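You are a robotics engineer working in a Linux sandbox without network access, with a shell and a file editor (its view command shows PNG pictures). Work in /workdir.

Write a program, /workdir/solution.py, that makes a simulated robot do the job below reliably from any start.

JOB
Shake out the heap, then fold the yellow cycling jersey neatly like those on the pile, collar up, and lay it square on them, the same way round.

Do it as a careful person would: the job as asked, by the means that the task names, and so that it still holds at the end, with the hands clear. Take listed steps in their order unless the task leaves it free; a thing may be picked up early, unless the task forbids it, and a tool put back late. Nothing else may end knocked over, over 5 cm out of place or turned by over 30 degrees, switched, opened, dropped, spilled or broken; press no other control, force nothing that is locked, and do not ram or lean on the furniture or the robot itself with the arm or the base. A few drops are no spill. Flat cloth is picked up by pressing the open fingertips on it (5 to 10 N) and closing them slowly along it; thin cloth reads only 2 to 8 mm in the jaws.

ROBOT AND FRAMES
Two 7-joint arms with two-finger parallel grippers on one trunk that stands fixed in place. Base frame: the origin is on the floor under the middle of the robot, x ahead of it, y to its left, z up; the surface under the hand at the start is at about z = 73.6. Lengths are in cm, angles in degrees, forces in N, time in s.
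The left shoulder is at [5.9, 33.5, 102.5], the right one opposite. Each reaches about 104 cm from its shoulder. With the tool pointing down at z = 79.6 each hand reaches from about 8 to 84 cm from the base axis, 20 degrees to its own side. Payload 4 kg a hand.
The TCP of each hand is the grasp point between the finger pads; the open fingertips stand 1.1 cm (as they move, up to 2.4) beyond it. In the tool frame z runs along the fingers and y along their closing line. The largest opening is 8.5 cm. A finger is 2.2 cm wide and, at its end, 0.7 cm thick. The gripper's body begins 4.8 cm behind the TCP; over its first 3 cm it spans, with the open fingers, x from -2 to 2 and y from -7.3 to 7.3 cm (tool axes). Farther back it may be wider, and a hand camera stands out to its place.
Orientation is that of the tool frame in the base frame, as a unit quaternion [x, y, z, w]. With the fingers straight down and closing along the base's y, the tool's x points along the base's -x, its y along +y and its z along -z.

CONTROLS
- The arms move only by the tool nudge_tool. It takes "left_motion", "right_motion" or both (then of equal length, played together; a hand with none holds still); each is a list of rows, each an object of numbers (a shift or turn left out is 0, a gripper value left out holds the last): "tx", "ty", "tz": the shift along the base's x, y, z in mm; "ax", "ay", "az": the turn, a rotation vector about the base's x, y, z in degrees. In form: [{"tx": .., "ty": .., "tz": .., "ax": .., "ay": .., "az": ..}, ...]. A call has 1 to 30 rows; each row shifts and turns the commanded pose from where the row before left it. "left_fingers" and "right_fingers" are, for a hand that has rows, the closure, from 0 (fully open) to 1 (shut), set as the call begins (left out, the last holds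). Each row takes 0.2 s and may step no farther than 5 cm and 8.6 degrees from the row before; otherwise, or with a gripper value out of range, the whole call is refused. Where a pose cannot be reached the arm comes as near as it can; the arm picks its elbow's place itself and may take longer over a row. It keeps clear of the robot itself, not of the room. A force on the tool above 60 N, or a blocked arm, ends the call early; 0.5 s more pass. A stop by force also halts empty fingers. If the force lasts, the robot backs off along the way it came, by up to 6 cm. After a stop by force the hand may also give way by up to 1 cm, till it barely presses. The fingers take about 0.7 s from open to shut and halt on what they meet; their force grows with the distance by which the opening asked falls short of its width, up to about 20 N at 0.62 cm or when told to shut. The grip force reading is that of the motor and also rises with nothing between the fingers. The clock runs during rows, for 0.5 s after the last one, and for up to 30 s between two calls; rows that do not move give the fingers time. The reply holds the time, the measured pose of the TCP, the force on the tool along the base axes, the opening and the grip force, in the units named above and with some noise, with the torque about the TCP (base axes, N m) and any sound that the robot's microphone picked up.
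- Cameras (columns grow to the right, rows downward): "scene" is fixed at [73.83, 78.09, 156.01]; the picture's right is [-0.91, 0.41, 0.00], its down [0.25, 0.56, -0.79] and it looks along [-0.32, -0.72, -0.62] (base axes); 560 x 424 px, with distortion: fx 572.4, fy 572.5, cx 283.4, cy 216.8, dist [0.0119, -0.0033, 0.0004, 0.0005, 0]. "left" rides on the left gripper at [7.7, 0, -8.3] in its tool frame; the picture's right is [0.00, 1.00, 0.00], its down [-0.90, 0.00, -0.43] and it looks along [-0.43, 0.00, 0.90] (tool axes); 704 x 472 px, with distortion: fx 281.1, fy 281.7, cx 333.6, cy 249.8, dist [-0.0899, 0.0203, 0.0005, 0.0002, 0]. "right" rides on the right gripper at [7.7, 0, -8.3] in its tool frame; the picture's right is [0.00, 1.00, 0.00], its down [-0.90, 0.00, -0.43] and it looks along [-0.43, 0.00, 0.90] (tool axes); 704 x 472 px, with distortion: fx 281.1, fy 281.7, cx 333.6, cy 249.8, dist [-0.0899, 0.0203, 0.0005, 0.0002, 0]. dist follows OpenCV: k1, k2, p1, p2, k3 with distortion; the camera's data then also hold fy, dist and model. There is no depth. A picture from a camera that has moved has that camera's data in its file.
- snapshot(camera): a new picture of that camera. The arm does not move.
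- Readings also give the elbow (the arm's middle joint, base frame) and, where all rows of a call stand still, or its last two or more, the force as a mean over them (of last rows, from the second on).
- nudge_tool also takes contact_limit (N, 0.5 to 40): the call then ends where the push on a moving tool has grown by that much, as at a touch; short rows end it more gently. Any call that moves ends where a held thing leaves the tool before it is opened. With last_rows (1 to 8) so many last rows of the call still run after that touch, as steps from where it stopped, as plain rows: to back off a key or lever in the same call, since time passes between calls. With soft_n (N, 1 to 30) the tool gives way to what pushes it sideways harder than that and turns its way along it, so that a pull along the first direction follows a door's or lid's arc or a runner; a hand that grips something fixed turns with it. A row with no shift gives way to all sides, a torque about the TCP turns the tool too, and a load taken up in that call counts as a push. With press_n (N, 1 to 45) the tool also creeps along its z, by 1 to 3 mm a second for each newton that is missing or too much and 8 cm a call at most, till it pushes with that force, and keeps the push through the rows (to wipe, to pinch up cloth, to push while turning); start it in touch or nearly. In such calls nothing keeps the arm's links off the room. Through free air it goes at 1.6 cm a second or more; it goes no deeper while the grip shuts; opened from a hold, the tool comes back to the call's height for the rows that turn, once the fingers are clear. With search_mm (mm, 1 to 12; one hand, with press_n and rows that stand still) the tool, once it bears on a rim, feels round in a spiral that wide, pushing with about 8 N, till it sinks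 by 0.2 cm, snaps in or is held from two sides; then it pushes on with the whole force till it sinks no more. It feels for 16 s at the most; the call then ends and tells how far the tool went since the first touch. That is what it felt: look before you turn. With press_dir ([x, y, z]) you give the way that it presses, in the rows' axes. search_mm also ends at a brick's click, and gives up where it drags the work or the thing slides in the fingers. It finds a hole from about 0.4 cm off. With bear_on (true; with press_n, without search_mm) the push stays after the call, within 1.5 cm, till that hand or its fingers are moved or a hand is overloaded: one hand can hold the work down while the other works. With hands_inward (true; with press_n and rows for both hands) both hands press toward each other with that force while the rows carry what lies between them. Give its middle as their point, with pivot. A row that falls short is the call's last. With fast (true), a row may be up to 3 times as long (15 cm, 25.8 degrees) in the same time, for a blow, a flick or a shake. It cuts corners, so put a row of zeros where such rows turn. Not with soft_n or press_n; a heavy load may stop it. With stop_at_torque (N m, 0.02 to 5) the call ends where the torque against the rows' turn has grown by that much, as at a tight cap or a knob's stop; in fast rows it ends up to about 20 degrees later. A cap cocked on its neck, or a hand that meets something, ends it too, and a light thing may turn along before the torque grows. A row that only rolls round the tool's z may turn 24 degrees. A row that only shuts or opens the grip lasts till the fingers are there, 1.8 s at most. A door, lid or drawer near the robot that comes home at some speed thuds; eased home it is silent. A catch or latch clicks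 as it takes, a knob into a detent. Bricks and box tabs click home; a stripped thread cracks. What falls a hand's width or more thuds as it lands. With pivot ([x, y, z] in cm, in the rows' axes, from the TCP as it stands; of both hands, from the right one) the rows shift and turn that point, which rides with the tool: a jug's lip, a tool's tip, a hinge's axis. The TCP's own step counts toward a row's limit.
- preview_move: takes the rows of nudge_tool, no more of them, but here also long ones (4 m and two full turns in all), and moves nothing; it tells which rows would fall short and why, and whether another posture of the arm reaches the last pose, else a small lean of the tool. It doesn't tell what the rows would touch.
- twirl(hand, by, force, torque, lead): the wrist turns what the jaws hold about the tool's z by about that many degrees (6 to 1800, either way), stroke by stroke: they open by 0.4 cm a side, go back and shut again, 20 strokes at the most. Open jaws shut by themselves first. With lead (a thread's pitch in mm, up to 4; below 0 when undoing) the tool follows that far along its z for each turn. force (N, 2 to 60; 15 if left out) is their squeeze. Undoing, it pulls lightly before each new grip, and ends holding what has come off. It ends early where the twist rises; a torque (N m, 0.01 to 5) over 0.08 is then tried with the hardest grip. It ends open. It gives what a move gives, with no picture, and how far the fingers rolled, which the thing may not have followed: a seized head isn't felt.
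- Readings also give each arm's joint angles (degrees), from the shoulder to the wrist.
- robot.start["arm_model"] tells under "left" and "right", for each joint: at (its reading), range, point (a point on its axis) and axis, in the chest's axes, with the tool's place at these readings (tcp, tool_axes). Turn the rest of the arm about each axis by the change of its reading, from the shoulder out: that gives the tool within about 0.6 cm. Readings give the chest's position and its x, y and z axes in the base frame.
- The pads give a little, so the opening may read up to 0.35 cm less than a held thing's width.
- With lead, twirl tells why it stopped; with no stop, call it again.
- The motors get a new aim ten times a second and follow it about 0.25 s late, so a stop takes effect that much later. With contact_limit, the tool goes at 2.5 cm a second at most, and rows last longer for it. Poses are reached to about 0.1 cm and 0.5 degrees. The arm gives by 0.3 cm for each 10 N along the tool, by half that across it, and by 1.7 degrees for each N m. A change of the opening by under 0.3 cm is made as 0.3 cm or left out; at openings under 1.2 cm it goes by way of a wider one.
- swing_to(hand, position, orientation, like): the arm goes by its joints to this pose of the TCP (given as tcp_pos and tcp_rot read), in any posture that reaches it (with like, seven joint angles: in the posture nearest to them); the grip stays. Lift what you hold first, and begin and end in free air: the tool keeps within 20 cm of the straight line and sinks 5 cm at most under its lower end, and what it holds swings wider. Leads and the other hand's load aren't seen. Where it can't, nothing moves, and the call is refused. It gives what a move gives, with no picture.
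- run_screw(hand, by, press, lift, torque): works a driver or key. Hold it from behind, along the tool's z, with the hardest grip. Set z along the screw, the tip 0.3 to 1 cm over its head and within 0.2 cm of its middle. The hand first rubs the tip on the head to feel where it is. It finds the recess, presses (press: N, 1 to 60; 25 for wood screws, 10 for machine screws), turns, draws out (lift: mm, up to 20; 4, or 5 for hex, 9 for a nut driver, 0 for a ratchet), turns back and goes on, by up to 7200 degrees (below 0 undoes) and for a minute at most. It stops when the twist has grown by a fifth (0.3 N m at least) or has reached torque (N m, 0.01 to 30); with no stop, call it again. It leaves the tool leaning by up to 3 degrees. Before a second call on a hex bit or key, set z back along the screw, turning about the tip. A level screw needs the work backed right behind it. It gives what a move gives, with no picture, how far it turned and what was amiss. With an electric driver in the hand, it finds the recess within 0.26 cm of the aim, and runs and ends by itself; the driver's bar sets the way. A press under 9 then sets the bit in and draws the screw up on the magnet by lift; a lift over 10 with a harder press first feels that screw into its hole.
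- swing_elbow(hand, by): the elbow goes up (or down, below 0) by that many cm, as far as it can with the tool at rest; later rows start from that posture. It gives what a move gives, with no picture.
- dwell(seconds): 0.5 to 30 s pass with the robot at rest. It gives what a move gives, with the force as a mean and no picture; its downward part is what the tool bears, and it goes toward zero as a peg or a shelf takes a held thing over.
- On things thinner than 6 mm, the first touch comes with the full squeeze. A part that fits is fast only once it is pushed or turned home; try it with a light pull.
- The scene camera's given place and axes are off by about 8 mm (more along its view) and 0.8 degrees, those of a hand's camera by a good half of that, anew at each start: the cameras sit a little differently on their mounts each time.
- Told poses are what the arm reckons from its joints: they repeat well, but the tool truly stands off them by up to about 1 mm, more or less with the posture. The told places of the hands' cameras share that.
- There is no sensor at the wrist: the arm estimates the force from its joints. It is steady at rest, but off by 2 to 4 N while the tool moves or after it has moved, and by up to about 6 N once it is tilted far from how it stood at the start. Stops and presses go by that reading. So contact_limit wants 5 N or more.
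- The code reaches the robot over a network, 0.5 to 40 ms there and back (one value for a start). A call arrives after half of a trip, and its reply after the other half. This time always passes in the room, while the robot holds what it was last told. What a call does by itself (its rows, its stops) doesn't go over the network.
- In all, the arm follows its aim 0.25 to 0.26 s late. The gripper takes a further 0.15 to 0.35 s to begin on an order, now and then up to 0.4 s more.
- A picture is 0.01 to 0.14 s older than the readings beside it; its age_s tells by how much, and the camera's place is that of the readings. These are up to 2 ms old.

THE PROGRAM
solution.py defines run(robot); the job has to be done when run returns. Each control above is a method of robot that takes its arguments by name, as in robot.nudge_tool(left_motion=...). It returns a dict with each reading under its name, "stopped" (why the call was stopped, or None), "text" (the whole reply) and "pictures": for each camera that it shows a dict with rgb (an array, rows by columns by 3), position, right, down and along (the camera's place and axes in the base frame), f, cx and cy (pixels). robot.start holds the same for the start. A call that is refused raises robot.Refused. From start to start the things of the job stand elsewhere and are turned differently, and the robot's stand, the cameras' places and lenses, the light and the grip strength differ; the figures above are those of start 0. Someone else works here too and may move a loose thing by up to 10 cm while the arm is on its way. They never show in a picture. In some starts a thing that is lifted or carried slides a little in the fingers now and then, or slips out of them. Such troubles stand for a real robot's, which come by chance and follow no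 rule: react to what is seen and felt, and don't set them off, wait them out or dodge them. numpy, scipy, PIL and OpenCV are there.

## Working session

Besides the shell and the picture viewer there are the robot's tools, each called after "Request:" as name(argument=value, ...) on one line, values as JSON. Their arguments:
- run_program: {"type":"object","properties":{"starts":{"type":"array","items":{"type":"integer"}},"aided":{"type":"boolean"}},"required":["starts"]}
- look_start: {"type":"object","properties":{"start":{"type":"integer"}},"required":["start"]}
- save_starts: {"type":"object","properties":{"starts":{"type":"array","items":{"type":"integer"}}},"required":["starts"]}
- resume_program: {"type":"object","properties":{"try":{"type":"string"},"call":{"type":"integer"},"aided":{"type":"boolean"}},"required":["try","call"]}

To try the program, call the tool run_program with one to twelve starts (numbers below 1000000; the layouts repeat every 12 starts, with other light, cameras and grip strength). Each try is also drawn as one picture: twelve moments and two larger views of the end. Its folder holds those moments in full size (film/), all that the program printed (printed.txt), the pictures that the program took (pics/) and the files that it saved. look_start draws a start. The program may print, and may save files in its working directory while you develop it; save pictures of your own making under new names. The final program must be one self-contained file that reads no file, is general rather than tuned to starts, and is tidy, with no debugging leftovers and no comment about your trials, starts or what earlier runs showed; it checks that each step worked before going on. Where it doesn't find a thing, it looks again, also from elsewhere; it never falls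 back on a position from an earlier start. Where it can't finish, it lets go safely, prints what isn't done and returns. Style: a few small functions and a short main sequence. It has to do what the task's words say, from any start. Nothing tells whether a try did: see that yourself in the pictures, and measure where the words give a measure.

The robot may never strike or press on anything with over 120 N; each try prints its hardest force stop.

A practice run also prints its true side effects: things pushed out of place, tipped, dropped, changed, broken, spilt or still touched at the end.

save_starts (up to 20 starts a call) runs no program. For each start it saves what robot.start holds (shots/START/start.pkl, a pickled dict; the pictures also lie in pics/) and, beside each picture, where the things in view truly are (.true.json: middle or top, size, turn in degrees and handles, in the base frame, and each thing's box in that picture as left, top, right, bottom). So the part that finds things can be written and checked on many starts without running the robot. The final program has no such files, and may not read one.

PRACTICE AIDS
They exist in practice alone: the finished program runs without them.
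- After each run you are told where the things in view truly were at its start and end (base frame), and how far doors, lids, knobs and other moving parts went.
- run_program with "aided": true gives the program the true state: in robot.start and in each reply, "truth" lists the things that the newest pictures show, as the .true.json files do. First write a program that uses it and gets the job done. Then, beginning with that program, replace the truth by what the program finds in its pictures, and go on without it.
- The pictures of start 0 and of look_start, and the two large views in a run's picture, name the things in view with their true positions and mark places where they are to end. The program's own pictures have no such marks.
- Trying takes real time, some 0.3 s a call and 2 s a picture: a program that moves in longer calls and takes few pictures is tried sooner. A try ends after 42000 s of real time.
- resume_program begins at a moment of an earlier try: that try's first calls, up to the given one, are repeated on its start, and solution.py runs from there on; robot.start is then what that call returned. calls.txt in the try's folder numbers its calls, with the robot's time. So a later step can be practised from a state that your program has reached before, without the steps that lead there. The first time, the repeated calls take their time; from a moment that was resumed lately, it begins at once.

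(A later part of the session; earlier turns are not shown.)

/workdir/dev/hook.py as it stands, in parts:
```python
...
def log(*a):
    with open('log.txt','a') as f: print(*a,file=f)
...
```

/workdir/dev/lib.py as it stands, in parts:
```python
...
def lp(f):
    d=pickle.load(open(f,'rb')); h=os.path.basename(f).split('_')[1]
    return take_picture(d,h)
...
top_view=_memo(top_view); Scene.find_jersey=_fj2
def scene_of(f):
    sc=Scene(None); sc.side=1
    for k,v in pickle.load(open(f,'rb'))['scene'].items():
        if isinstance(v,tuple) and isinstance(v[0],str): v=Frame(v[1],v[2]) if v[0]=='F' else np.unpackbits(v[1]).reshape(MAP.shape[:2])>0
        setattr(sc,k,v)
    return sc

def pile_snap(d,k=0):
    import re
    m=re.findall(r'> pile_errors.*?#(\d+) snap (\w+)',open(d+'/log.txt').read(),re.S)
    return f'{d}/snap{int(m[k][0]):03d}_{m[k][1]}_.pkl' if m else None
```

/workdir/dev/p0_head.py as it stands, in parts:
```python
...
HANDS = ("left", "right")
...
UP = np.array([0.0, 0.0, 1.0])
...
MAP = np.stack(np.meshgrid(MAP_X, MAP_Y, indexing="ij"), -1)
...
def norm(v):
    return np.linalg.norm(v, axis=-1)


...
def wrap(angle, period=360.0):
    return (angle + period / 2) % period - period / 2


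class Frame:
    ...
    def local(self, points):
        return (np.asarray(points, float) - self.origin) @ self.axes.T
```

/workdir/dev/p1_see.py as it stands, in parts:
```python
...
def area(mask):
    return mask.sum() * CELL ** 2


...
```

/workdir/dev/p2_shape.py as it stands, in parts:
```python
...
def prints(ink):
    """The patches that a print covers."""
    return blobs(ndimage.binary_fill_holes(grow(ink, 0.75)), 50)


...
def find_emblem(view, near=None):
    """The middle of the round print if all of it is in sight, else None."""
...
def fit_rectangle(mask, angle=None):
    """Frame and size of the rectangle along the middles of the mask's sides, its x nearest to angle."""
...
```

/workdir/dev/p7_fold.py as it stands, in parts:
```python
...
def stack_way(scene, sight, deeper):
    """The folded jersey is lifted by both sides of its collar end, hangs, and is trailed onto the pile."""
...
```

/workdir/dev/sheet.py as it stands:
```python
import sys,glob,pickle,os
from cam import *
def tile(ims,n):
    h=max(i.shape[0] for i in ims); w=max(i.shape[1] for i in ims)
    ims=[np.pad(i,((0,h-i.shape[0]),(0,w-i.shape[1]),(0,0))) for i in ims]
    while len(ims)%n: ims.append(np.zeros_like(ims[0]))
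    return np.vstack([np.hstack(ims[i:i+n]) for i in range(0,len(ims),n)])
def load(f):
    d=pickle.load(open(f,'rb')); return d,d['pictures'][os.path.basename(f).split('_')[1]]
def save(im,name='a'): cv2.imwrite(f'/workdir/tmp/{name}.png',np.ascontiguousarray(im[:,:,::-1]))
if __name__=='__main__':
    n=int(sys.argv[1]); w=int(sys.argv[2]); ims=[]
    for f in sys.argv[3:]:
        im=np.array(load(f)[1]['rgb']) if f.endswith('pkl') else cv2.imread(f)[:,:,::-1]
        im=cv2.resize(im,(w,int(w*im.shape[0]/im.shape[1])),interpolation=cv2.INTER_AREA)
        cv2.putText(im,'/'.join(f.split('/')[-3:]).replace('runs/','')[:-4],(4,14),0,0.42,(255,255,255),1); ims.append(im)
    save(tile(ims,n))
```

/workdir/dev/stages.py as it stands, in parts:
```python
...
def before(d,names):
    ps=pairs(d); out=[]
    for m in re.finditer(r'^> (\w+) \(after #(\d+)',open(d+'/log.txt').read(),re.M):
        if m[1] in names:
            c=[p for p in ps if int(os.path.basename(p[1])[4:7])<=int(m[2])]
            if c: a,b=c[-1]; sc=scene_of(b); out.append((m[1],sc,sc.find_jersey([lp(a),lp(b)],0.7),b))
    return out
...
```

View /workdir/tmp/a.png

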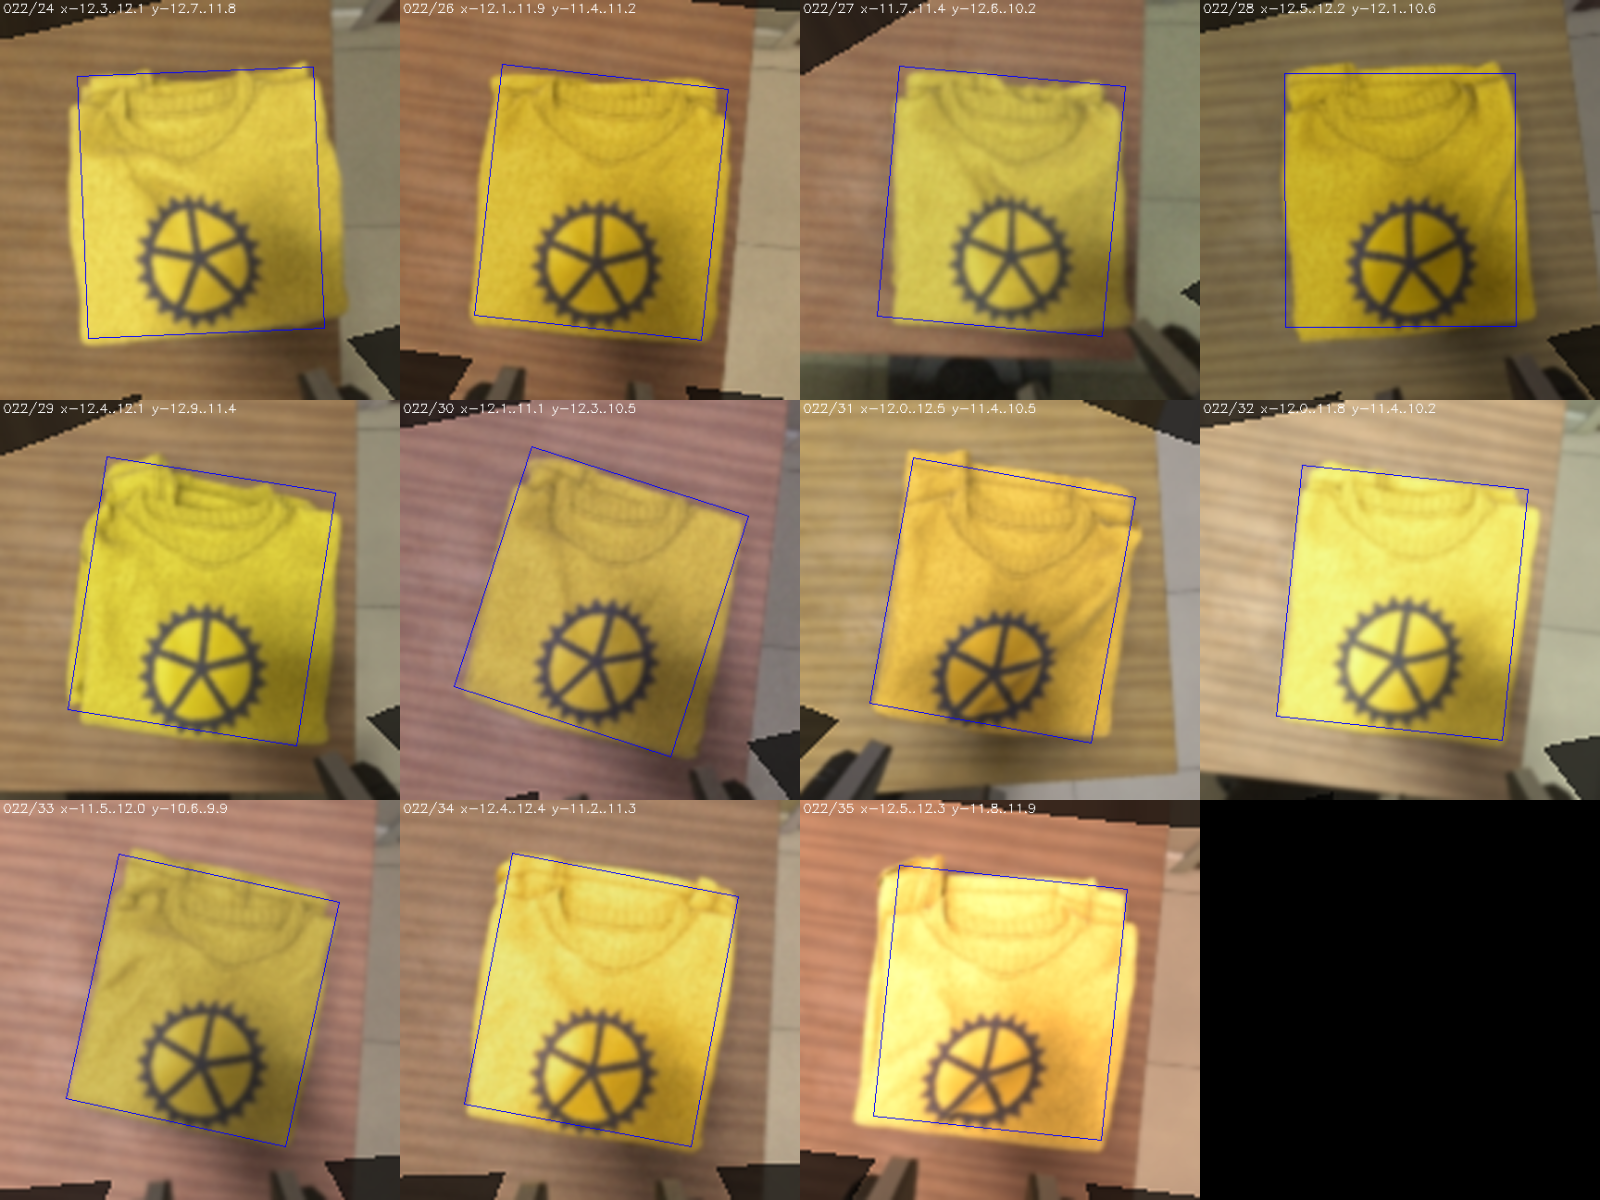

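```bash
cd /workdir/dev; cat pk3.py pin.py; python3 pin.py 022 stack; for s in 34 35; do sed -n '/> take_off_pile/,$p' ../runs/022_start$s/log.txt | cut -c1-150 | grep -v "swing_to\|snap" | sed 's/ q=.*//' | sed -n 5,32p; done
```

```text
"""pk3.py RUN index starts : left and right close-ups"""
from lib import *
ims=[]
for s in sys.argv[3:]:
  for i in sys.argv[2].split(','):
    for cam in ('left','right'):
        f=sorted(glob.glob(f'../runs/{sys.argv[1]}_start{s}/peek*{cam}*'))[int(i)]; im=cv2.imread(f)[:,:,::-1]
        ims.append(label(np.ascontiguousarray(im[130:400,140:530]),s+' '+os.path.basename(f)))
save(tile(ims,4))
"""pin.py RUN [steps]: every pinch with its places and widths"""
import sys,glob,re
for d in sorted(glob.glob(f'../runs/{sys.argv[1]}_start*'),key=lambda d:int(d.split('start')[1])):
    L=open(d+'/log.txt').read().split('\n'); step=''; out=[]
    for i,l in enumerate(L):
        m=re.match(r'> (draw_out|open_out|lay_by_hem|side_way|fold_in_half|stack|\w+_way)',l)
        if m: step=m[1]
        if "fingers': 1.0" in l and (len(sys.argv)<3 or step in sys.argv[2:]):
            out.append(step[:4]+l.split()[0]+' '+' '.join(re.sub(r'.*(l|r)\w+: \[(\S+), (\S+), (\S+)\] w=(\S+).*',lambda m:f'{float(m[2]):.0f},{float(m[3]):.0f},{float(m[4]):.1f}:{m[5]}',x) for x in L[i+1:i+3] if x.startswith('      ')))
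    print(d.split('start')[1],' | '.join(out))
24 stac#170 79,28,76.5:0.7 79,11,76.6:0.64
25 
26 stac#170 87,6,76.9:0.77 85,-11,77.2:0.55
27 stac#173 77,38,77.3:0.76 77,23,76.9:0.87
28 stac#149 78,31,76.2:0.68 80,16,76.3:0.65
29 stac#171 77,35,77.6:0.56 77,17,77.7:0.64
30 stac#169 81,25,76.6:0.72 79,9,76.9:0.75
31 stac#174 66,9,77.8:0.93 68,-7,77.9:0.72
32 stac#152 76,19,76.0:0.51 74,1,76.1:0.51
33 stac#168 74,15,77.7:0.67 74,1,78.0:0.67
34 stac#169 73,15,76.5:0.8 71,-1,76.3:0.67
35 stac#172 68,9,78.0:0.68 68,-10,77.7:0.43
> plan (after #190)
   cost 71 {'left': [42.1, -32.3]}
      right: [31.97, -56.0, 130.03] w=8.53 F=[0.6, 0.0, -0.9]
      left: [42.19, -32.31, 96.91] w=8.48 F=[-0.3, 1.6, -1.0]
  #193 [2654s t=438.9] nudge_tool {'left_motion': 6, 'left_fingers': 0.47058823529411764}  
      left: [42.14, -32.3, 82.01] w=4.47 F=[-2.9, 0.9, -0.1]
  #194 [2671s t=440.2] nudge_tool {'left_motion': 4, 'press_n': 8.0}  
      left: [42.16, -32.35, 80.62] w=4.47 F=[-1.9, 1.2, 1.8]
  #195 [2692s t=441.6] nudge_tool {'left_motion': 4, 'press_n': 8.0}  
      left: [42.13, -32.36, 80.46] w=4.47 F=[-2.8, 1.2, 6.0]
  #196 [2786s t=447.1] nudge_tool {'left_motion': 1, 'press_n': 8.0, 'left_fingers': 1.0}  
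      left: [42.14, -32.62, 80.57] w=0.57 F=[-1.0, 0.4, 8.5]
  #197 [2860s t=453.9] nudge_tool {'left_motion': 28}  
      left: [48.59, 57.26, 136.23] w=0.48 F=[0.1, 1.2, -1.7]
  #198 [2891s t=456.7] nudge_tool {'left_motion': 6, 'fast': True}  
      left: [48.53, 57.44, 136.18] w=0.48 F=[-0.6, 0.7, -1.3]
  #199 [2944s t=461.8] nudge_tool {'left_motion': 23}  
      left: [46.29, -9.69, 76.79] w=0.36 F=[-1.0, 5.7, 10.9]
  #200 [2970s t=464.4] nudge_tool {'left_motion': 1, 'left_fingers': 0.47058823529411764}  
      left: [46.34, -9.91, 77.08] w=4.43 F=[-0.2, 2.3, 0.9]
  #201 [2977s t=465.7] nudge_tool {'left_motion': 3}  
      left: [46.09, -9.62, 89.34] w=4.43 F=[-2.2, 0.7, 1.4]
> spread (after #201)
  #202 [2979s t=467.0] nudge_tool {'left_motion': 1, 'right_motion': 1, 'left_fingers': 0.0, 'right_fingers': 0.0}  
      left: [46.06, -9.61, 89.25] w=8.53 F=[-2.3, 1.0, 0.8]
      right: [32.0, -55.99, 130.01] w=8.53 F=[1.3, -0.6, -0.4]
      left: [32.79, 23.62, 120.95] w=8.53 F=[-1.6, 1.8, 0.9]
      right: [28.83, -5.17, 120.18] w=8.53 F=[1.7, -1.3, -1.0]
> plan (after #191)
   cost 96 {'left': [46.1, -38.2]}
      right: [31.99, -61.98, 129.97] w=8.53 F=[2.3, 2.0, 0.3]
      left: [45.41, -31.95, 98.07] w=8.53 F=[0.1, 2.1, 0.9]
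  #194 [2374s t=446.3] nudge_tool {'left_motion': 7, 'left_fingers': 0.47058823529411764}  
      left: [45.4, -37.93, 83.25] w=4.53 F=[1.6, 1.8, 2.8]
  #195 [2393s t=447.6] nudge_tool {'left_motion': 4, 'press_n': 8.0}  
      left: [45.37, -37.94, 82.44] w=4.53 F=[0.2, 2.2, 3.2]
  #196 [2411s t=448.9] nudge_tool {'left_motion': 4, 'press_n': 8.0}  
      left: [45.35, -38.03, 82.04] w=4.56 F=[0.1, 2.5, 3.1]
  #197 [2431s t=450.3] nudge_tool {'left_motion': 4, 'press_n': 8.0}  
      left: [45.39, -38.01, 81.96] w=4.56 F=[-1.8, 1.8, 7.7]
  #198 [2473s t=452.8] nudge_tool {'left_motion': 1, 'press_n': 8.0, 'left_fingers': 1.0}  
      left: [45.35, -38.12, 81.98] w=0.4 F=[-0.9, -1.2, 7.7]
  #199 [2562s t=459.1] nudge_tool {'left_motion': 29}  
      left: [46.47, 50.41, 137.43] w=0.4 F=[-1.0, -0.4, -1.0]
  #200 [2595s t=461.2] nudge_tool {'left_motion': 6, 'fast': True}  
      left: [46.51, 50.24, 137.4] w=0.4 F=[0.3, -1.7, -0.5]
  #201 [2679s t=466.4] nudge_tool {'left_motion': 23}  
      left: [41.15, -16.51, 78.26] w=0.4 F=[-0.4, 4.1, 7.5]
  #202 [2728s t=469.5] nudge_tool {'left_motion': 1, 'left_fingers': 0.47058823529411764}  
      left: [41.1, -16.66, 78.44] w=4.5 F=[1.4, 0.2, 0.6]
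  #203 [2741s t=470.6] nudge_tool {'left_motion': 3}  
      left: [41.12, -16.29, 90.97] w=4.53 F=[0.0, 0.8, 0.8]
> spread (after #203)
  #204 [2748s t=471.9] nudge_tool {'left_motion': 1, 'right_motion': 1, 'left_fingers': 0.0, 'right_fingers': 0.0}  
      left: [41.11, -16.37, 90.9] w=8.53 F=[0.9, 1.1, -0.6]
      right: [31.98, -61.98, 129.97] w=8.53 F=[1.1, -0.2, 3.2]
```

```bash
cd /workdir/dev; python3 pk3.py 022 1,2 27 28 29 30
```

```text
(no output)
```

View /workdir/tmp/a.png

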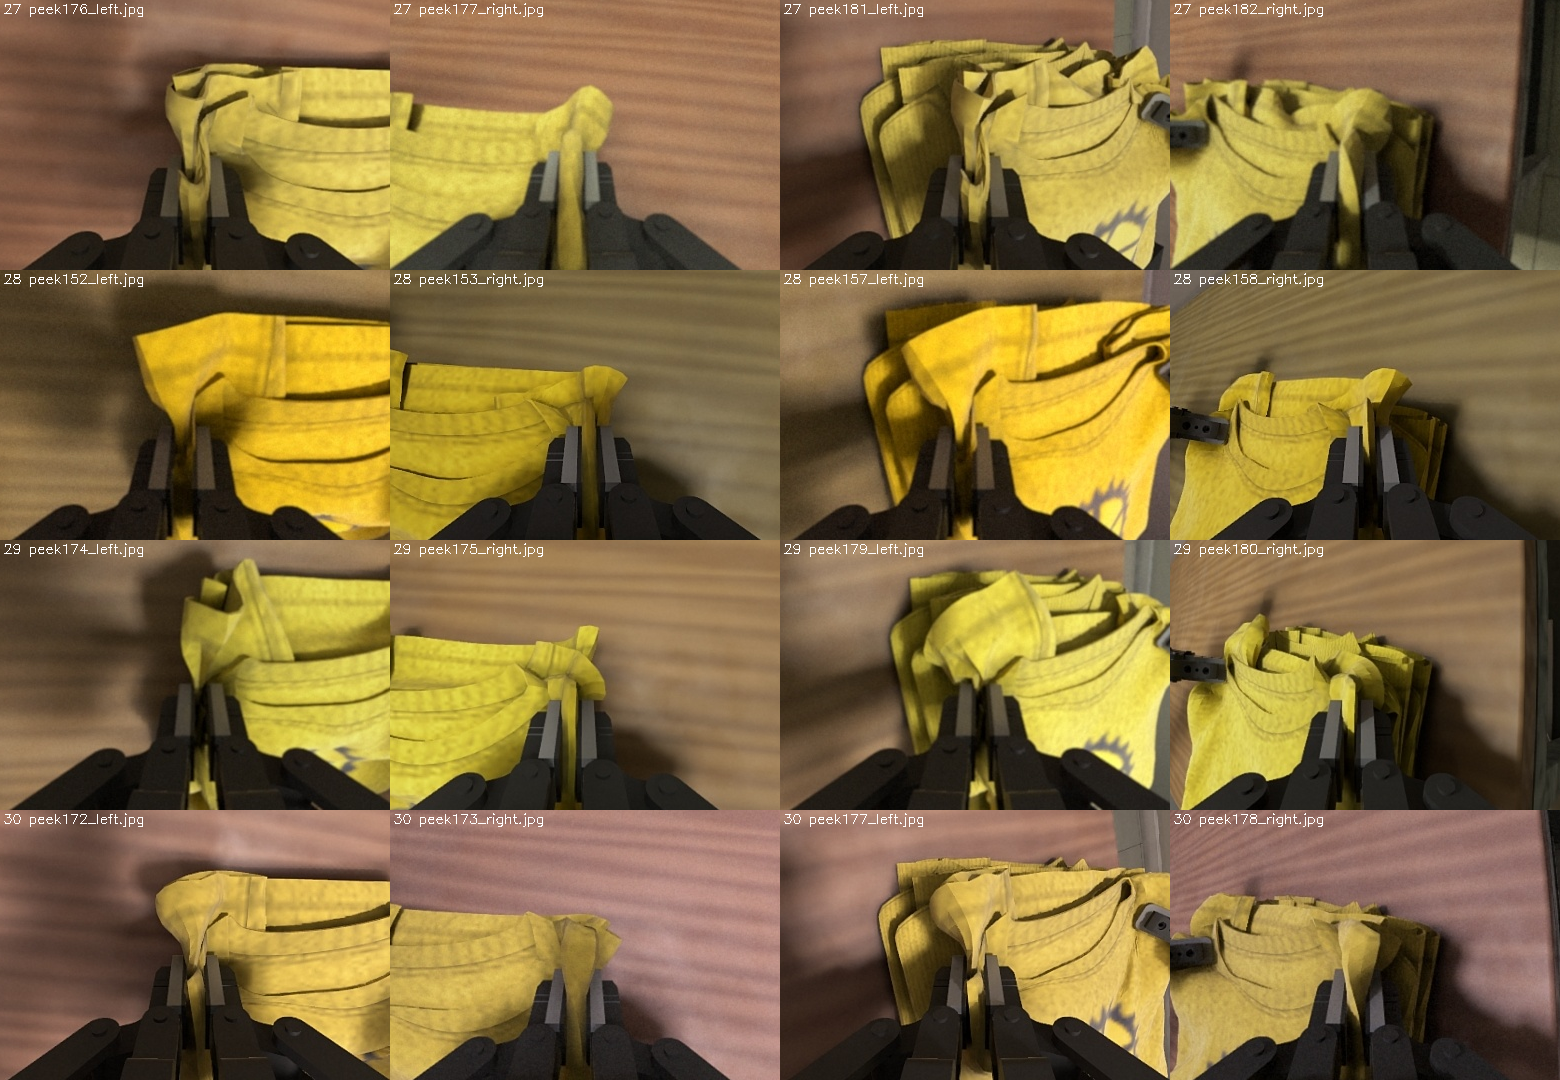

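```bash
cd /workdir/dev; cat > t32.py <<'E'
from lib import *
import lib,re
from stages import before
d=sys.argv[1]; t=open(d+'/log.txt').read(); lib.VAR=V=eval(re.search(r'VAR (.*)',t)[1])
g=pile_snap(d)
if not g: sys.exit()
n,sc2,si2,f2=before(d,['packet_errors'])[0]; sc=scene_of(g); w=stack_way(sc,si2,0); fr,size=fit_rectangle(si2.mask,sc.edge.angle)
T=pickle.load(open(g,'rb'))['truth']; j=[x for x in T if 'neck' in x][0]; c=sc.pile.local(np.array(j['corners'])[:,:2]); bot=c[np.argsort(c[:,0])[:2]]; top=c[np.argsort(c[:,0])[2:]]
I=lambda v:'['+' '.join(f'{x:3.0f}' for x in np.ravel(v))+']'; F=lambda v:'['+' '.join(f'{x:4.1f}' for x in np.ravel(v))+']'
out={}; s=''
for h in HANDS:
    p,r=w.stations[0][h]; lean=np.arcsin(r.apply(UP)[:2]@fr.axes[0]); H=np.array([-1.1*np.sign(r.apply([1,0,0])[:2]@fr.axes[0]),0,2.4-2.5/np.cos(lean)])
    mat=fr.local((p+r.apply(H))[:2])[0]
    out[h]=np.array([(st[h][0]+st[h][1].apply(H))[2]-mat+sc.pile.local((st[h][0]+st[h][1].apply(H))[:2])[0]*(i>3) for i,st in enumerate(w.stations[5:])])
    s+=f' {h[0]} {np.degrees(lean):3.0f}>'+I([np.degrees(np.arcsin(st[h][1].apply(UP)[:2]@sc.pile.axes[0])) for st in w.stations[5:]])+I([np.degrees(np.arcsin(st[h][1].apply(UP)[:2]@sc.pile.axes[1])) for st in w.stations[5::2]])
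print(d[-2:],'bottom',F(bot[:,1].mean()),'top',F(top[:,1].mean()),'R-L',F(out['right']-out['left']),s)
E
ls -d ../runs/022_start* | xargs -P2 -n1 python3 t32.py; cat t25.py; python3 t25.py 022 24 26 27 28 29 30 31 32 33 34 35
```

```text
24 bottom [-0.7] top [ 0.3] R-L [ 1.4  1.2  1.0  0.7 -0.1]  l  10>[ 36  30  24  17  10][ -7  -7 -36] r  35>[ 18  18  24  30  29][ 11   5  33]
26 bottom [-0.6] top [ 0.9] R-L [-0.4 -0.2 -0.4 -0.5  0.0]  l  35>[ 55  55  49  37  32][-10 -11 -36] r  25>[ 45  41  41  28  25][ 15  10  32]
27 bottom [-2.2] top [ 0.8] R-L [ 3.0  3.5  3.4  3.7  1.9]  l  10>[ 37  30  24  19   9][ -8  -4 -35] r  55>[ 49  37  37  22  25][-12  -8  37]
28 bottom [-1.4] top [ 0.4] R-L [ 2.3  2.2  1.9  1.5  0.1]  l   5>[ 30  24  18  12   6][ -6  -6 -36] r  45>[ 24  24  30  35  38][ 17  17  37]
29 bottom [-1.8] top [-0.1] R-L [ 1.5  1.7  1.4  1.4  0.5]  l   5>[ 32  26  20  14   5][-12  -9 -36] r  40>[ 31  17  25  23  26][ -7  -2  44]
30 bottom [-1.1] top [ 0.1] R-L [ 1.1  1.2  1.1  0.9  0.4]  l  15>[ 40  32  27  22  16][ -6  -4 -32] r  35>[ 34  23  23  24  28][ -7   7  39]
31 bottom [-0.7] top [ 0.5] R-L [ 0.1 -0.0  0.2  0.2  1.1]  l   0>[ 27  21  27  22  13][-13 -19 -46] r  -0>[ 22  22  17   8  -0][ 10   9  36]
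32 bottom [ 0.1] top [ 0.5] R-L [ 0.3  0.2  0.1 -0.1 -0.0]  l   5>[ 31  25  19  14   4][-14 -10 -36] r  10>[  5   5  10  16   8][ 13  19  37]
33 bottom [-0.1] top [-0.0] R-L [ 0.3  0.1 -0.0 -0.2  0.3]  l   5>[ 32  26  20  10   7][ -5  -8 -35] r  15>[ 15  12  16  19  16][ 15  10  34]
34 bottom [-0.3] top [ 0.5] R-L [ 0.2  0.1  0.0 -0.1  0.2]  l   0>[ 26  20  14   9   1][ -7  -9 -36] r   5>[  9   8   9  14   5][ 14  14  38]
35 bottom [ 0.6] top [ 0.6] R-L [ 0.1 -0.0 -0.0  0.0  0.2]  l  -0>[ 25  20  13   8   4][-15 -11 -36] r   0>[ 22  22  16   4   2][ 14  14  36]
"""strip before the half fold with axis and grips; packet outline after"""
from lib import *
import lib,re
from stages import before
ims=[]
for a in sys.argv[2:]:
    d=f'../runs/{sys.argv[1]}_start{a}'; t=open(d+'/log.txt').read(); lib.VAR=eval(re.search(r'VAR (.*)',t)[1])
    B=before(d,['fold_in_half','packet_errors']); (n,sc,si,f),(n2,sc2,si2,f2)=B[:2]
    body,ring,L=measure_body(si.mask,sc.edge.angle,(1,-1)); w=half_way(sc,si,0)
    T=[[x for x in pickle.load(open(g,'rb')).get('truth') or [] if 'neck' in x][0] for g in (f,f2)]
    v=min(si.views,key=lambda v:np.nan_to_num(v.rgb[si.mask&v.seen].mean())+1000*(~v.seen[si.mask]).mean())
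    im=show(v,si2.mask); cv2.line(im,*map(tuple,px(body.world([[0,0],[-L,0]])).tolist()),(0,0,255))
    for h,x in w.holds.items():
        for p in (x.at,x.path[-1][0]): cv2.circle(im,tuple(px(p[:2]).tolist()),2,(0,0,0),-1)
    x,y=body.world([-L/2,0]); ims.append(label(cv2.resize(crop(im,(x-29,x+29),(y-18,y+18)),None,fx=2.2,fy=2.2,interpolation=cv2.INTER_CUBIC),a))
    print(a,'L',round(L,1),'size',sc.size.round(1),'neck before',body.local(T[0]['neck'][:2]).round(1),'after',body.local(T[1]['neck'][:2]).round(1),'emblem',body.local(si2.emblem).round(1),'hem',body.local(np.array(T[0]['own_corners'])[:2,:2]).round(1).tolist(),body.local(np.array(T[1]['own_corners'])[:2,:2]).round(1).tolist())
    print('   sides',[[round(rim(ring,1,s,-k*L),1) for k in (.05,.3,.5,.7,.88)] for s in (1,-1)])
save(tile(ims,5))
24 L 48.6 size [23.6 21.3] neck before [-47.3   0.2] after [-3.   0.4] emblem [-17.4   0.2] hem [[0.1, 4.2], [-1.3, -5.4]] [[-0.6, 4.6], [-1.3, -5.2]]
   sides [[np.float64(9.9), np.float64(10.5), np.float64(10.7), np.float64(10.8), np.float64(10.6)], [np.float64(-10.8), np.float64(-11.5), np.float64(-11.6), np.float64(-11.7), np.float64(-11.6)]]
26 L 47.3 size [22.7 20.5] neck before [-46.3  -0.1] after [-2.2  0.1] emblem [-16.9   0.6] hem [[-0.1, 4.6], [-0.6, -6.8]] [[-0.2, 4.7], [0.1, -4.1]]
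   sides [[np.float64(10.7), np.float64(10.8), np.float64(10.5), np.float64(10.6), np.float64(10.5)], [np.float64(-9.9), np.float64(-10.3), np.float64(-9.9), np.float64(-10.0), np.float64(-9.8)]]
27 L 47.7 size [22.6 20.4] neck before [-46.6  -0.2] after [-2.4 -0.2] emblem [-17.2   0.6] hem [[-0.3, 3.5], [-1.1, -5.2]] [[-0.4, 3.1], [-0.9, -4.1]]
   sides [[np.float64(10.0), np.float64(10.3), np.float64(10.2), np.float64(10.2), np.float64(10.5)], [np.float64(-9.8), np.float64(-10.7), np.float64(-10.8), np.float64(-10.6), np.float64(-10.1)]]
28 L 48.2 size [23.  20.8] neck before [-46.9   0.1] after [-3.1  0.1] emblem [-17.4  -0.1] hem [[0.4, 3.9], [-1.8, -2.6]] [[0.0, 3.9], [-1.9, -2.0]]
   sides [[np.float64(9.8), np.float64(10.4), np.float64(10.4), np.float64(10.2), np.float64(10.0)], [np.float64(-10.0), np.float64(-10.4), np.float64(-10.4), np.float64(-10.2), np.float64(-9.8)]]
29 L 47.9 size [23.1 20.9] neck before [-46.8   0.2] after [-3.1  0.7] emblem [-17.4  -0.2] hem [[0.7, 3.6], [-2.1, -7.0]] [[0.6, 4.3], [-1.0, -6.2]]
   sides [[np.float64(9.8), np.float64(10.8), np.float64(10.6), np.float64(10.3), np.float64(10.6)], [np.float64(-10.5), np.float64(-10.7), np.float64(-10.4), np.float64(-10.7), np.float64(-10.8)]]
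30 L 47.9 size [22.8 20.6] neck before [-47.    0.1] after [-2.1  0.6] emblem [-16.5  -0.3] hem [[0.8, 4.7], [-2.5, -4.1]] [[0.1, 5.0], [-2.2, -3.1]]
   sides [[np.float64(10.1), np.float64(10.3), np.float64(10.4), np.float64(10.3), np.float64(10.3)], [np.float64(-10.3), np.float64(-10.7), np.float64(-10.9), np.float64(-10.7), np.float64(-10.5)]]
31 L 47.4 size [22.4 20.3] neck before [-46.7  -0. ] after [-3.7 -1. ] emblem [-17.9   0. ] hem [[0.8, 4.2], [-0.4, -3.7]] [[0.3, 4.3], [-0.6, -3.8]]
   sides [[np.float64(10.3), np.float64(10.4), np.float64(10.6), np.float64(10.2), np.float64(10.2)], [np.float64(-9.4), np.float64(-9.8), np.float64(-9.5), np.float64(-9.6), np.float64(-9.7)]]
32 L 48.1 size [22.8 20.5] neck before [-47.2  -0. ] after [-2.3  0.2] emblem [-16.2   0.2] hem [[0.2, 3.2], [-1.9, -4.4]] [[0.1, 3.1], [-1.5, -2.7]]
   sides [[np.float64(9.3), np.float64(9.6), np.float64(9.5), np.float64(9.6), np.float64(9.7)], [np.float64(-9.9), np.float64(-10.1), np.float64(-9.9), np.float64(-10.1), np.float64(-10.7)]]
33 L 47.9 size [22.5 20.3] neck before [-46.7   0.2] after [-3.2 -0.2] emblem [-17.6  -0.4] hem [[0.5, 4.1], [-0.1, -1.1]] [[0.3, 4.6], [-0.1, -0.9]]
   sides [[np.float64(9.9), np.float64(10.3), np.float64(10.2), np.float64(10.3), np.float64(10.2)], [np.float64(-8.9), np.float64(-9.1), np.float64(-9.1), np.float64(-9.1), np.float64(-8.9)]]
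34 L 48.0 size [23.  20.8] neck before [-46.4   0.1] after [-3.6  0.2] emblem [-18.2   0.3] hem [[-0.1, 6.4], [0.1, -7.5]] [[-0.3, 5.9], [-0.1, -7.4]]
   sides [[np.float64(10.8), np.float64(11.3), np.float64(11.0), np.float64(10.8), np.float64(10.3)], [np.float64(-10.2), np.float64(-10.2), np.float64(-9.8), np.float64(-9.7), np.float64(-9.6)]]
35 L 48.0 size [22.8 20.6] neck before [-46.7   0. ] after [-4.3 -0.2] emblem [-18.1  -0.4] hem [[0.7, 7.2], [-1.6, -6.3]] [[0.3, 7.8], [-0.9, -6.0]]
   sides [[np.float64(10.5), np.float64(10.6), np.float64(10.6), np.float64(10.5), np.float64(10.1)], [np.float64(-10.4), np.float64(-11.1), np.float64(-10.5), np.float64(-10.6), np.float64(-11.0)]]
```

View /workdir/tmp/a.png

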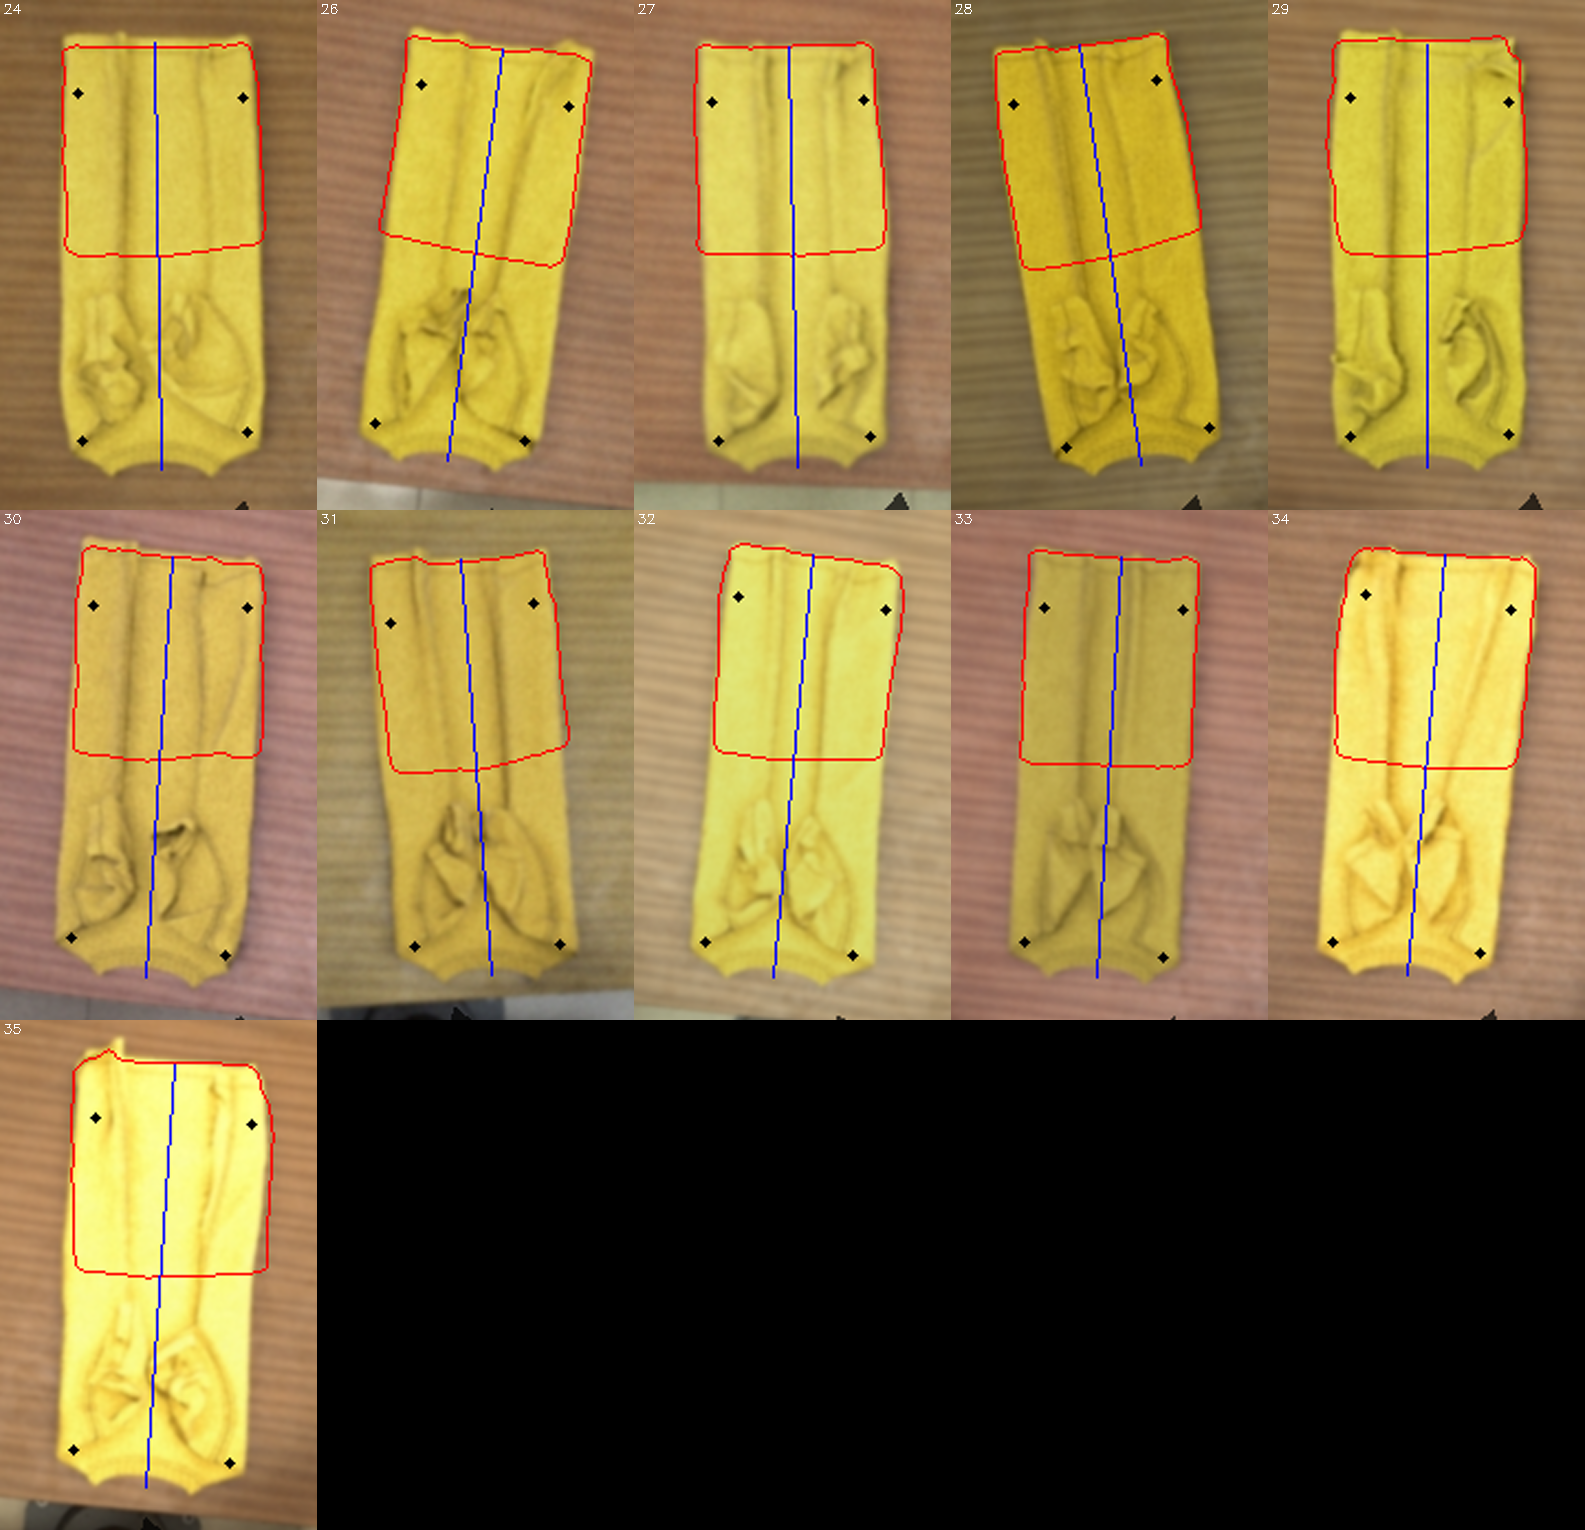

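```bash
cd /workdir/dev; cat > t33.py <<'E'
from lib import *
for d in sorted(glob.glob('../runs/02[02]_start*')):
    g=pile_snap(d)
    if not g: continue
    sc=scene_of(g); T=pickle.load(open(g,'rb'))['truth']; p=sorted([x for x in T if x['name'].startswith('folded')],key=lambda x:-x['centre'][2])
    s0=scene_of(sorted(glob.glob(d+'/snap*'))[14])
    print(d[8:],np.round(p[0]['size'],1),'mine',s0.size.round(1),sc.size.round(1),'z err',round(sc.emblem[2]-p[0]['centre'][2]-p[0]['size'][2]/2,1),'over table',round(sc.emblem[2]-sc.height,1),'centre',sc.pile.local(p[0]['centre'][:2]).round(1),sc.pile.local(p[1]['centre'][:2]).round(1),'yaw',round(wrap(p[0]['yaw']+90-sc.pile.angle),1),'emb',sc.pile.local(sc.emblem[:2]).round(1))
print(T)
E
python3 t33.py
```

```text
020_start0 [21.5 24.4  2.1] mine [23.1 20.8] [22.9 20.8] z err -0.7 over table 3.5 centre [-0.   0.2] [0.9 0.7] yaw 1.8 emb [-5.2  0.6]
020_start1 [21.5 24.4  2.1] mine [23.1 20.8] [23.  20.8] z err -0.6 over table 3.6 centre [0.1 0.1] [1.  0.2] yaw 0.9 emb [-5.2  0.6]
020_start10 [21.5 24.4  2.1] mine [22.5 20.4] [22.4 20.3] z err -0.6 over table 3.5 centre [0.2 0.2] [ 1.1 -0. ] yaw 1.6 emb [-5.   0.5]
020_start11 [21.5 24.4  2.1] mine [23.  20.8] [23.  20.8] z err -0.6 over table 3.6 centre [0.1 0.2] [1.  0.6] yaw 1.6 emb [-5.1  0.6]
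020_start2 [21.5 24.4  2.1] mine [22.4 20.3] [22.4 20.2] z err -0.6 over table 3.6 centre [0.1 0.1] [1.  0.5] yaw 1.2 emb [-5.   0.5]
020_start3 [21.5 24.4  2.1] mine [22.9 20.6] [22.9 20.6] z err -0.5 over table 3.7 centre [0.1 0.3] [1.  0.4] yaw 1.1 emb [-5.1  0.6]
020_start4 [21.5 24.4  2.1] mine [23.3 21. ] [23.2 21. ] z err -0.6 over table 3.7 centre [0.3 0. ] [ 1.2 -0.1] yaw 1.1 emb [-5.2  0.6]
020_start5 [21.5 24.4  2.1] mine [22.5 20.4] [22.5 20.3] z err -0.5 over table 3.7 centre [0.1 0.1] [ 1.2 -0.2] yaw 0.7 emb [-5.1  0.6]
020_start6 [21.5 24.4  2.1] mine [22.7 20.6] [22.5 20.6] z err -0.6 over table 3.6 centre [-0.1  0.1] [ 0.9 -0.1] yaw 0.5 emb [-5.1  0.6]
020_start7 [21.5 24.4  2.1] mine [22.9 20.7] [22.9 20.6] z err -0.5 over table 3.7 centre [0.2 0.2] [1.2 0.2] yaw 1.2 emb [-5.1  0.5]
020_start8 [21.5 24.4  2.1] mine [23.1 20.8] [22.9 20.7] z err -0.5 over table 3.7 centre [0.2 0.3] [1.1 0.9] yaw 1.0 emb [-5.1  0.6]
022_start24 [21.5 24.4  2.1] mine [23.6 21.3] [23.6 21.3] z err -0.5 over table 3.7 centre [0.1 0.2] [1.  0.7] yaw 1.6 emb [-5.2  0.6]
022_start26 [21.5 24.4  2.1] mine [22.7 20.5] [22.7 20.5] z err -0.6 over table 3.6 centre [0.1 0.1] [1.  0.5] yaw 2.3 emb [-5.1  0.5]
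022_start27 [21.5 24.4  2.1] mine [22.6 20.4] [22.6 20.4] z err -0.5 over table 3.7 centre [0.2 0.2] [1.1 0.3] yaw 1.1 emb [-5.   0.6]
022_start28 [21.5 24.4  2.1] mine [23.  20.8] [22.8 20.7] z err -0.5 over table 3.7 centre [ 0.2 -0. ] [ 1.1 -0.1] yaw 0.8 emb [-5.1  0.4]
022_start29 [21.5 24.4  2.1] mine [23.1 20.9] [23.1 20.8] z err -0.6 over table 3.6 centre [0.  0.3] [1.1 0.1] yaw 0.9 emb [-5.2  0.6]
022_start30 [21.5 24.4  2.1] mine [22.8 20.6] [22.7 20.5] z err -0.5 over table 3.7 centre [0.1 0.1] [ 1.1 -0.1] yaw 0.9 emb [-5.2  0.5]
022_start31 [21.5 24.4  2.1] mine [22.4 20.3] [22.4 20.3] z err -0.8 over table 3.5 centre [0.1 0.1] [1.1 0. ] yaw 1.2 emb [-5.1  0.5]
022_start32 [21.5 24.4  2.1] mine [22.8 20.5] [22.7 20.4] z err -0.4 over table 3.8 centre [0.1 0.1] [1.1 0.7] yaw 2.0 emb [-5.   0.5]
022_start33 [21.5 24.4  2.1] mine [22.5 20.3] [22.5 20.3] z err -0.7 over table 3.5 centre [0.4 0.2] [ 1.4 -0.1] yaw 1.4 emb [-5.   0.5]
022_start34 [21.5 24.4  2.1] mine [23.  20.8] [23.  20.7] z err -0.1 over table 4.1 centre [0.3 0.2] [1.2 0. ] yaw 1.8 emb [-5.1  0.6]
022_start35 [21.5 24.4  2.1] mine [22.8 20.6] [22.7 20.6] z err -0.3 over table 3.9 centre [0.2 0.2] [1.  0.6] yaw 2.0 emb [-5.1  0.5]
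[{'name': 'yellow cycling jersey', 'centre': [44.3, -37.6, 80.5], 'corners': [[36.1, -25.4, 81.4], [33.2, -47.3, 80.5], [56.1, -49.5, 79.9], [58.0, -27.9, 81.0]], 'top_z': 83.9, 'own_corners': [[59.2, -32.6, 81.5], [56.4, -46.3, 80.4], [41.8, -42.1, 80.8], [40.8, -29.6, 80.6]], 'lies_open': 0.31, 'neck': [53.7, -38.4, 79.7]}, {'name': 'folded yellow jersey', 'centre': [46.3, -38.0, 78.1], 'size': [21.5, 24.4, 2.1], 'yaw': -94.0, 'tilt': 0, 'foot_top_z': [77.0, 79.1]}, {'name': 'folded yellow jersey', 'centre': [47.2, -37.7, 76.0], 'size': [21.5, 24.4, 2.1], 'yaw': -97.0, 'tilt': 0, 'foot_top_z': [74.8, 77.2]}]
```

```bash
cd /workdir/dev; cat > t34.py <<'E'
from lib import *
for d in sorted(glob.glob(f'../runs/{sys.argv[1]}_start*')):
    F=sorted(glob.glob(d+'/snap*')); sc=scene_of(F[16]); R={h:[] for h in HANDS}
    for f in F[:13]:
        p=lp(f); v=top_view(p,sc.emblem[2],sc.mounts[p.hand]); m=find_emblem(v,sc.emblem[:2])
        if m is None: continue
        patch=min(prints(v.ink),key=lambda b:norm(MAP[b].mean(0)-m)); R[p.hand].append(f'{norm(p.position-sc.emblem):.0f}:{np.sqrt(area(patch)/np.pi):.2f}')
    print(d[8:],sc.size.round(1),*[f"{h} {sc.mounts[h][:3].round(1)} {' '.join(R[h])}" for h in HANDS])
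E
python3 t34.py 022
```

```text
022_start24 [23.6 21.3] left [ 0.1 -0.1 -0.2] 82:6.03 58:6.05 42:6.12 42:6.09 39:6.08 68:6.03 right [0.3 0.3 0.2] 63:6.17 53:6.23 40:6.32 40:6.30 39:6.28 39:6.29
022_start25 [23.  20.9] left [-0.   0.  -0.1] 87:6.09 58:6.08 42:6.14 42:6.13 39:6.15 70:6.06 right [0.  0.6 0.2] 62:6.12 53:6.18 39:6.23 39:6.22 39:6.21 39:6.21
022_start26 [22.7 20.5] left [-0.3 -0.2  0.2] 95:6.09 58:6.13 42:6.20 42:6.17 40:6.19 70:6.08 right [ 0.   0.1 -0.2] 64:6.03 55:6.06 41:6.08 42:6.07 39:6.04 39:6.05 59:6.04
022_start27 [22.6 20.4] left [-0.1  0.1  0.1] 73:6.14 56:6.17 42:6.25 42:6.24 39:6.24 63:6.16 right [ 0.4  0.1 -0.2] 67:5.97 54:6.00 41:6.02 41:6.04 39:6.01 39:6.02 55:5.97
022_start28 [23.  20.8] left [ 0.2  0.1 -0. ] 82:6.19 58:6.22 42:6.30 42:6.30 38:6.32 66:6.19 right [-0.2  0.2  0.1] 64:6.16 54:6.16 41:6.20 41:6.21 39:6.17 39:6.17
022_start29 [23.1 20.9] left [-0.2  0.2  0.1] 77:6.06 58:6.08 42:6.15 42:6.14 39:6.14 65:6.08 right [ 0.5  0.1 -0. ] 64:6.17 53:6.19 40:6.25 40:6.23 39:6.21 39:6.21
022_start30 [22.8 20.6] left [0.1 0.1 0.1] 81:6.05 57:6.09 41:6.13 41:6.13 38:6.10 67:6.07 right [ 0.1 -0.1 -0.1] 64:6.20 54:6.23 41:6.25 41:6.25 39:6.21 39:6.21
022_start31 [22.4 20.3] left [0.1 0.2 0.2] 101:6.15 58:6.21 42:6.23 43:6.23 40:6.23 70:6.15 right [-0.1 -0.1 -0.2] 64:6.14 53:6.18 39:6.20 39:6.20 39:6.15 39:6.16
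022_start32 [22.8 20.5] left [-0.4  0.2  0.1] 85:5.96 58:6.01 42:6.07 42:6.06 39:6.03 66:5.96 right [-0.5 -0.1 -0. ] 64:5.95 52:6.03 38:6.03 38:6.08 39:6.01 39:6.01
022_start33 [22.5 20.3] left [ 0.1 -0.3  0.1] 86:6.32 58:6.32 42:6.42 42:6.39 39:6.42 68:6.32 right [ 0.   0.1 -0.2] 62:6.02 53:6.09 39:6.11 39:6.12 39:6.06 39:6.05
022_start34 [23.  20.8] left [-0.1  0.   0.1] 57:5.90 41:6.01 41:6.03 38:6.05 right [ 0.3  0.3 -0.1] 63:5.93 52:6.05 38:6.07 38:6.11 38:6.08 38:6.06
022_start35 [22.8 20.6] left [-0.2  0.2 -0.4] 92:5.85 57:6.06 41:6.14 41:6.10 39:6.09 69:5.98 right [0.  0.7 0.9] 61:5.95 52:6.06 38:6.07 38:6.11 38:6.03 38:6.04
```

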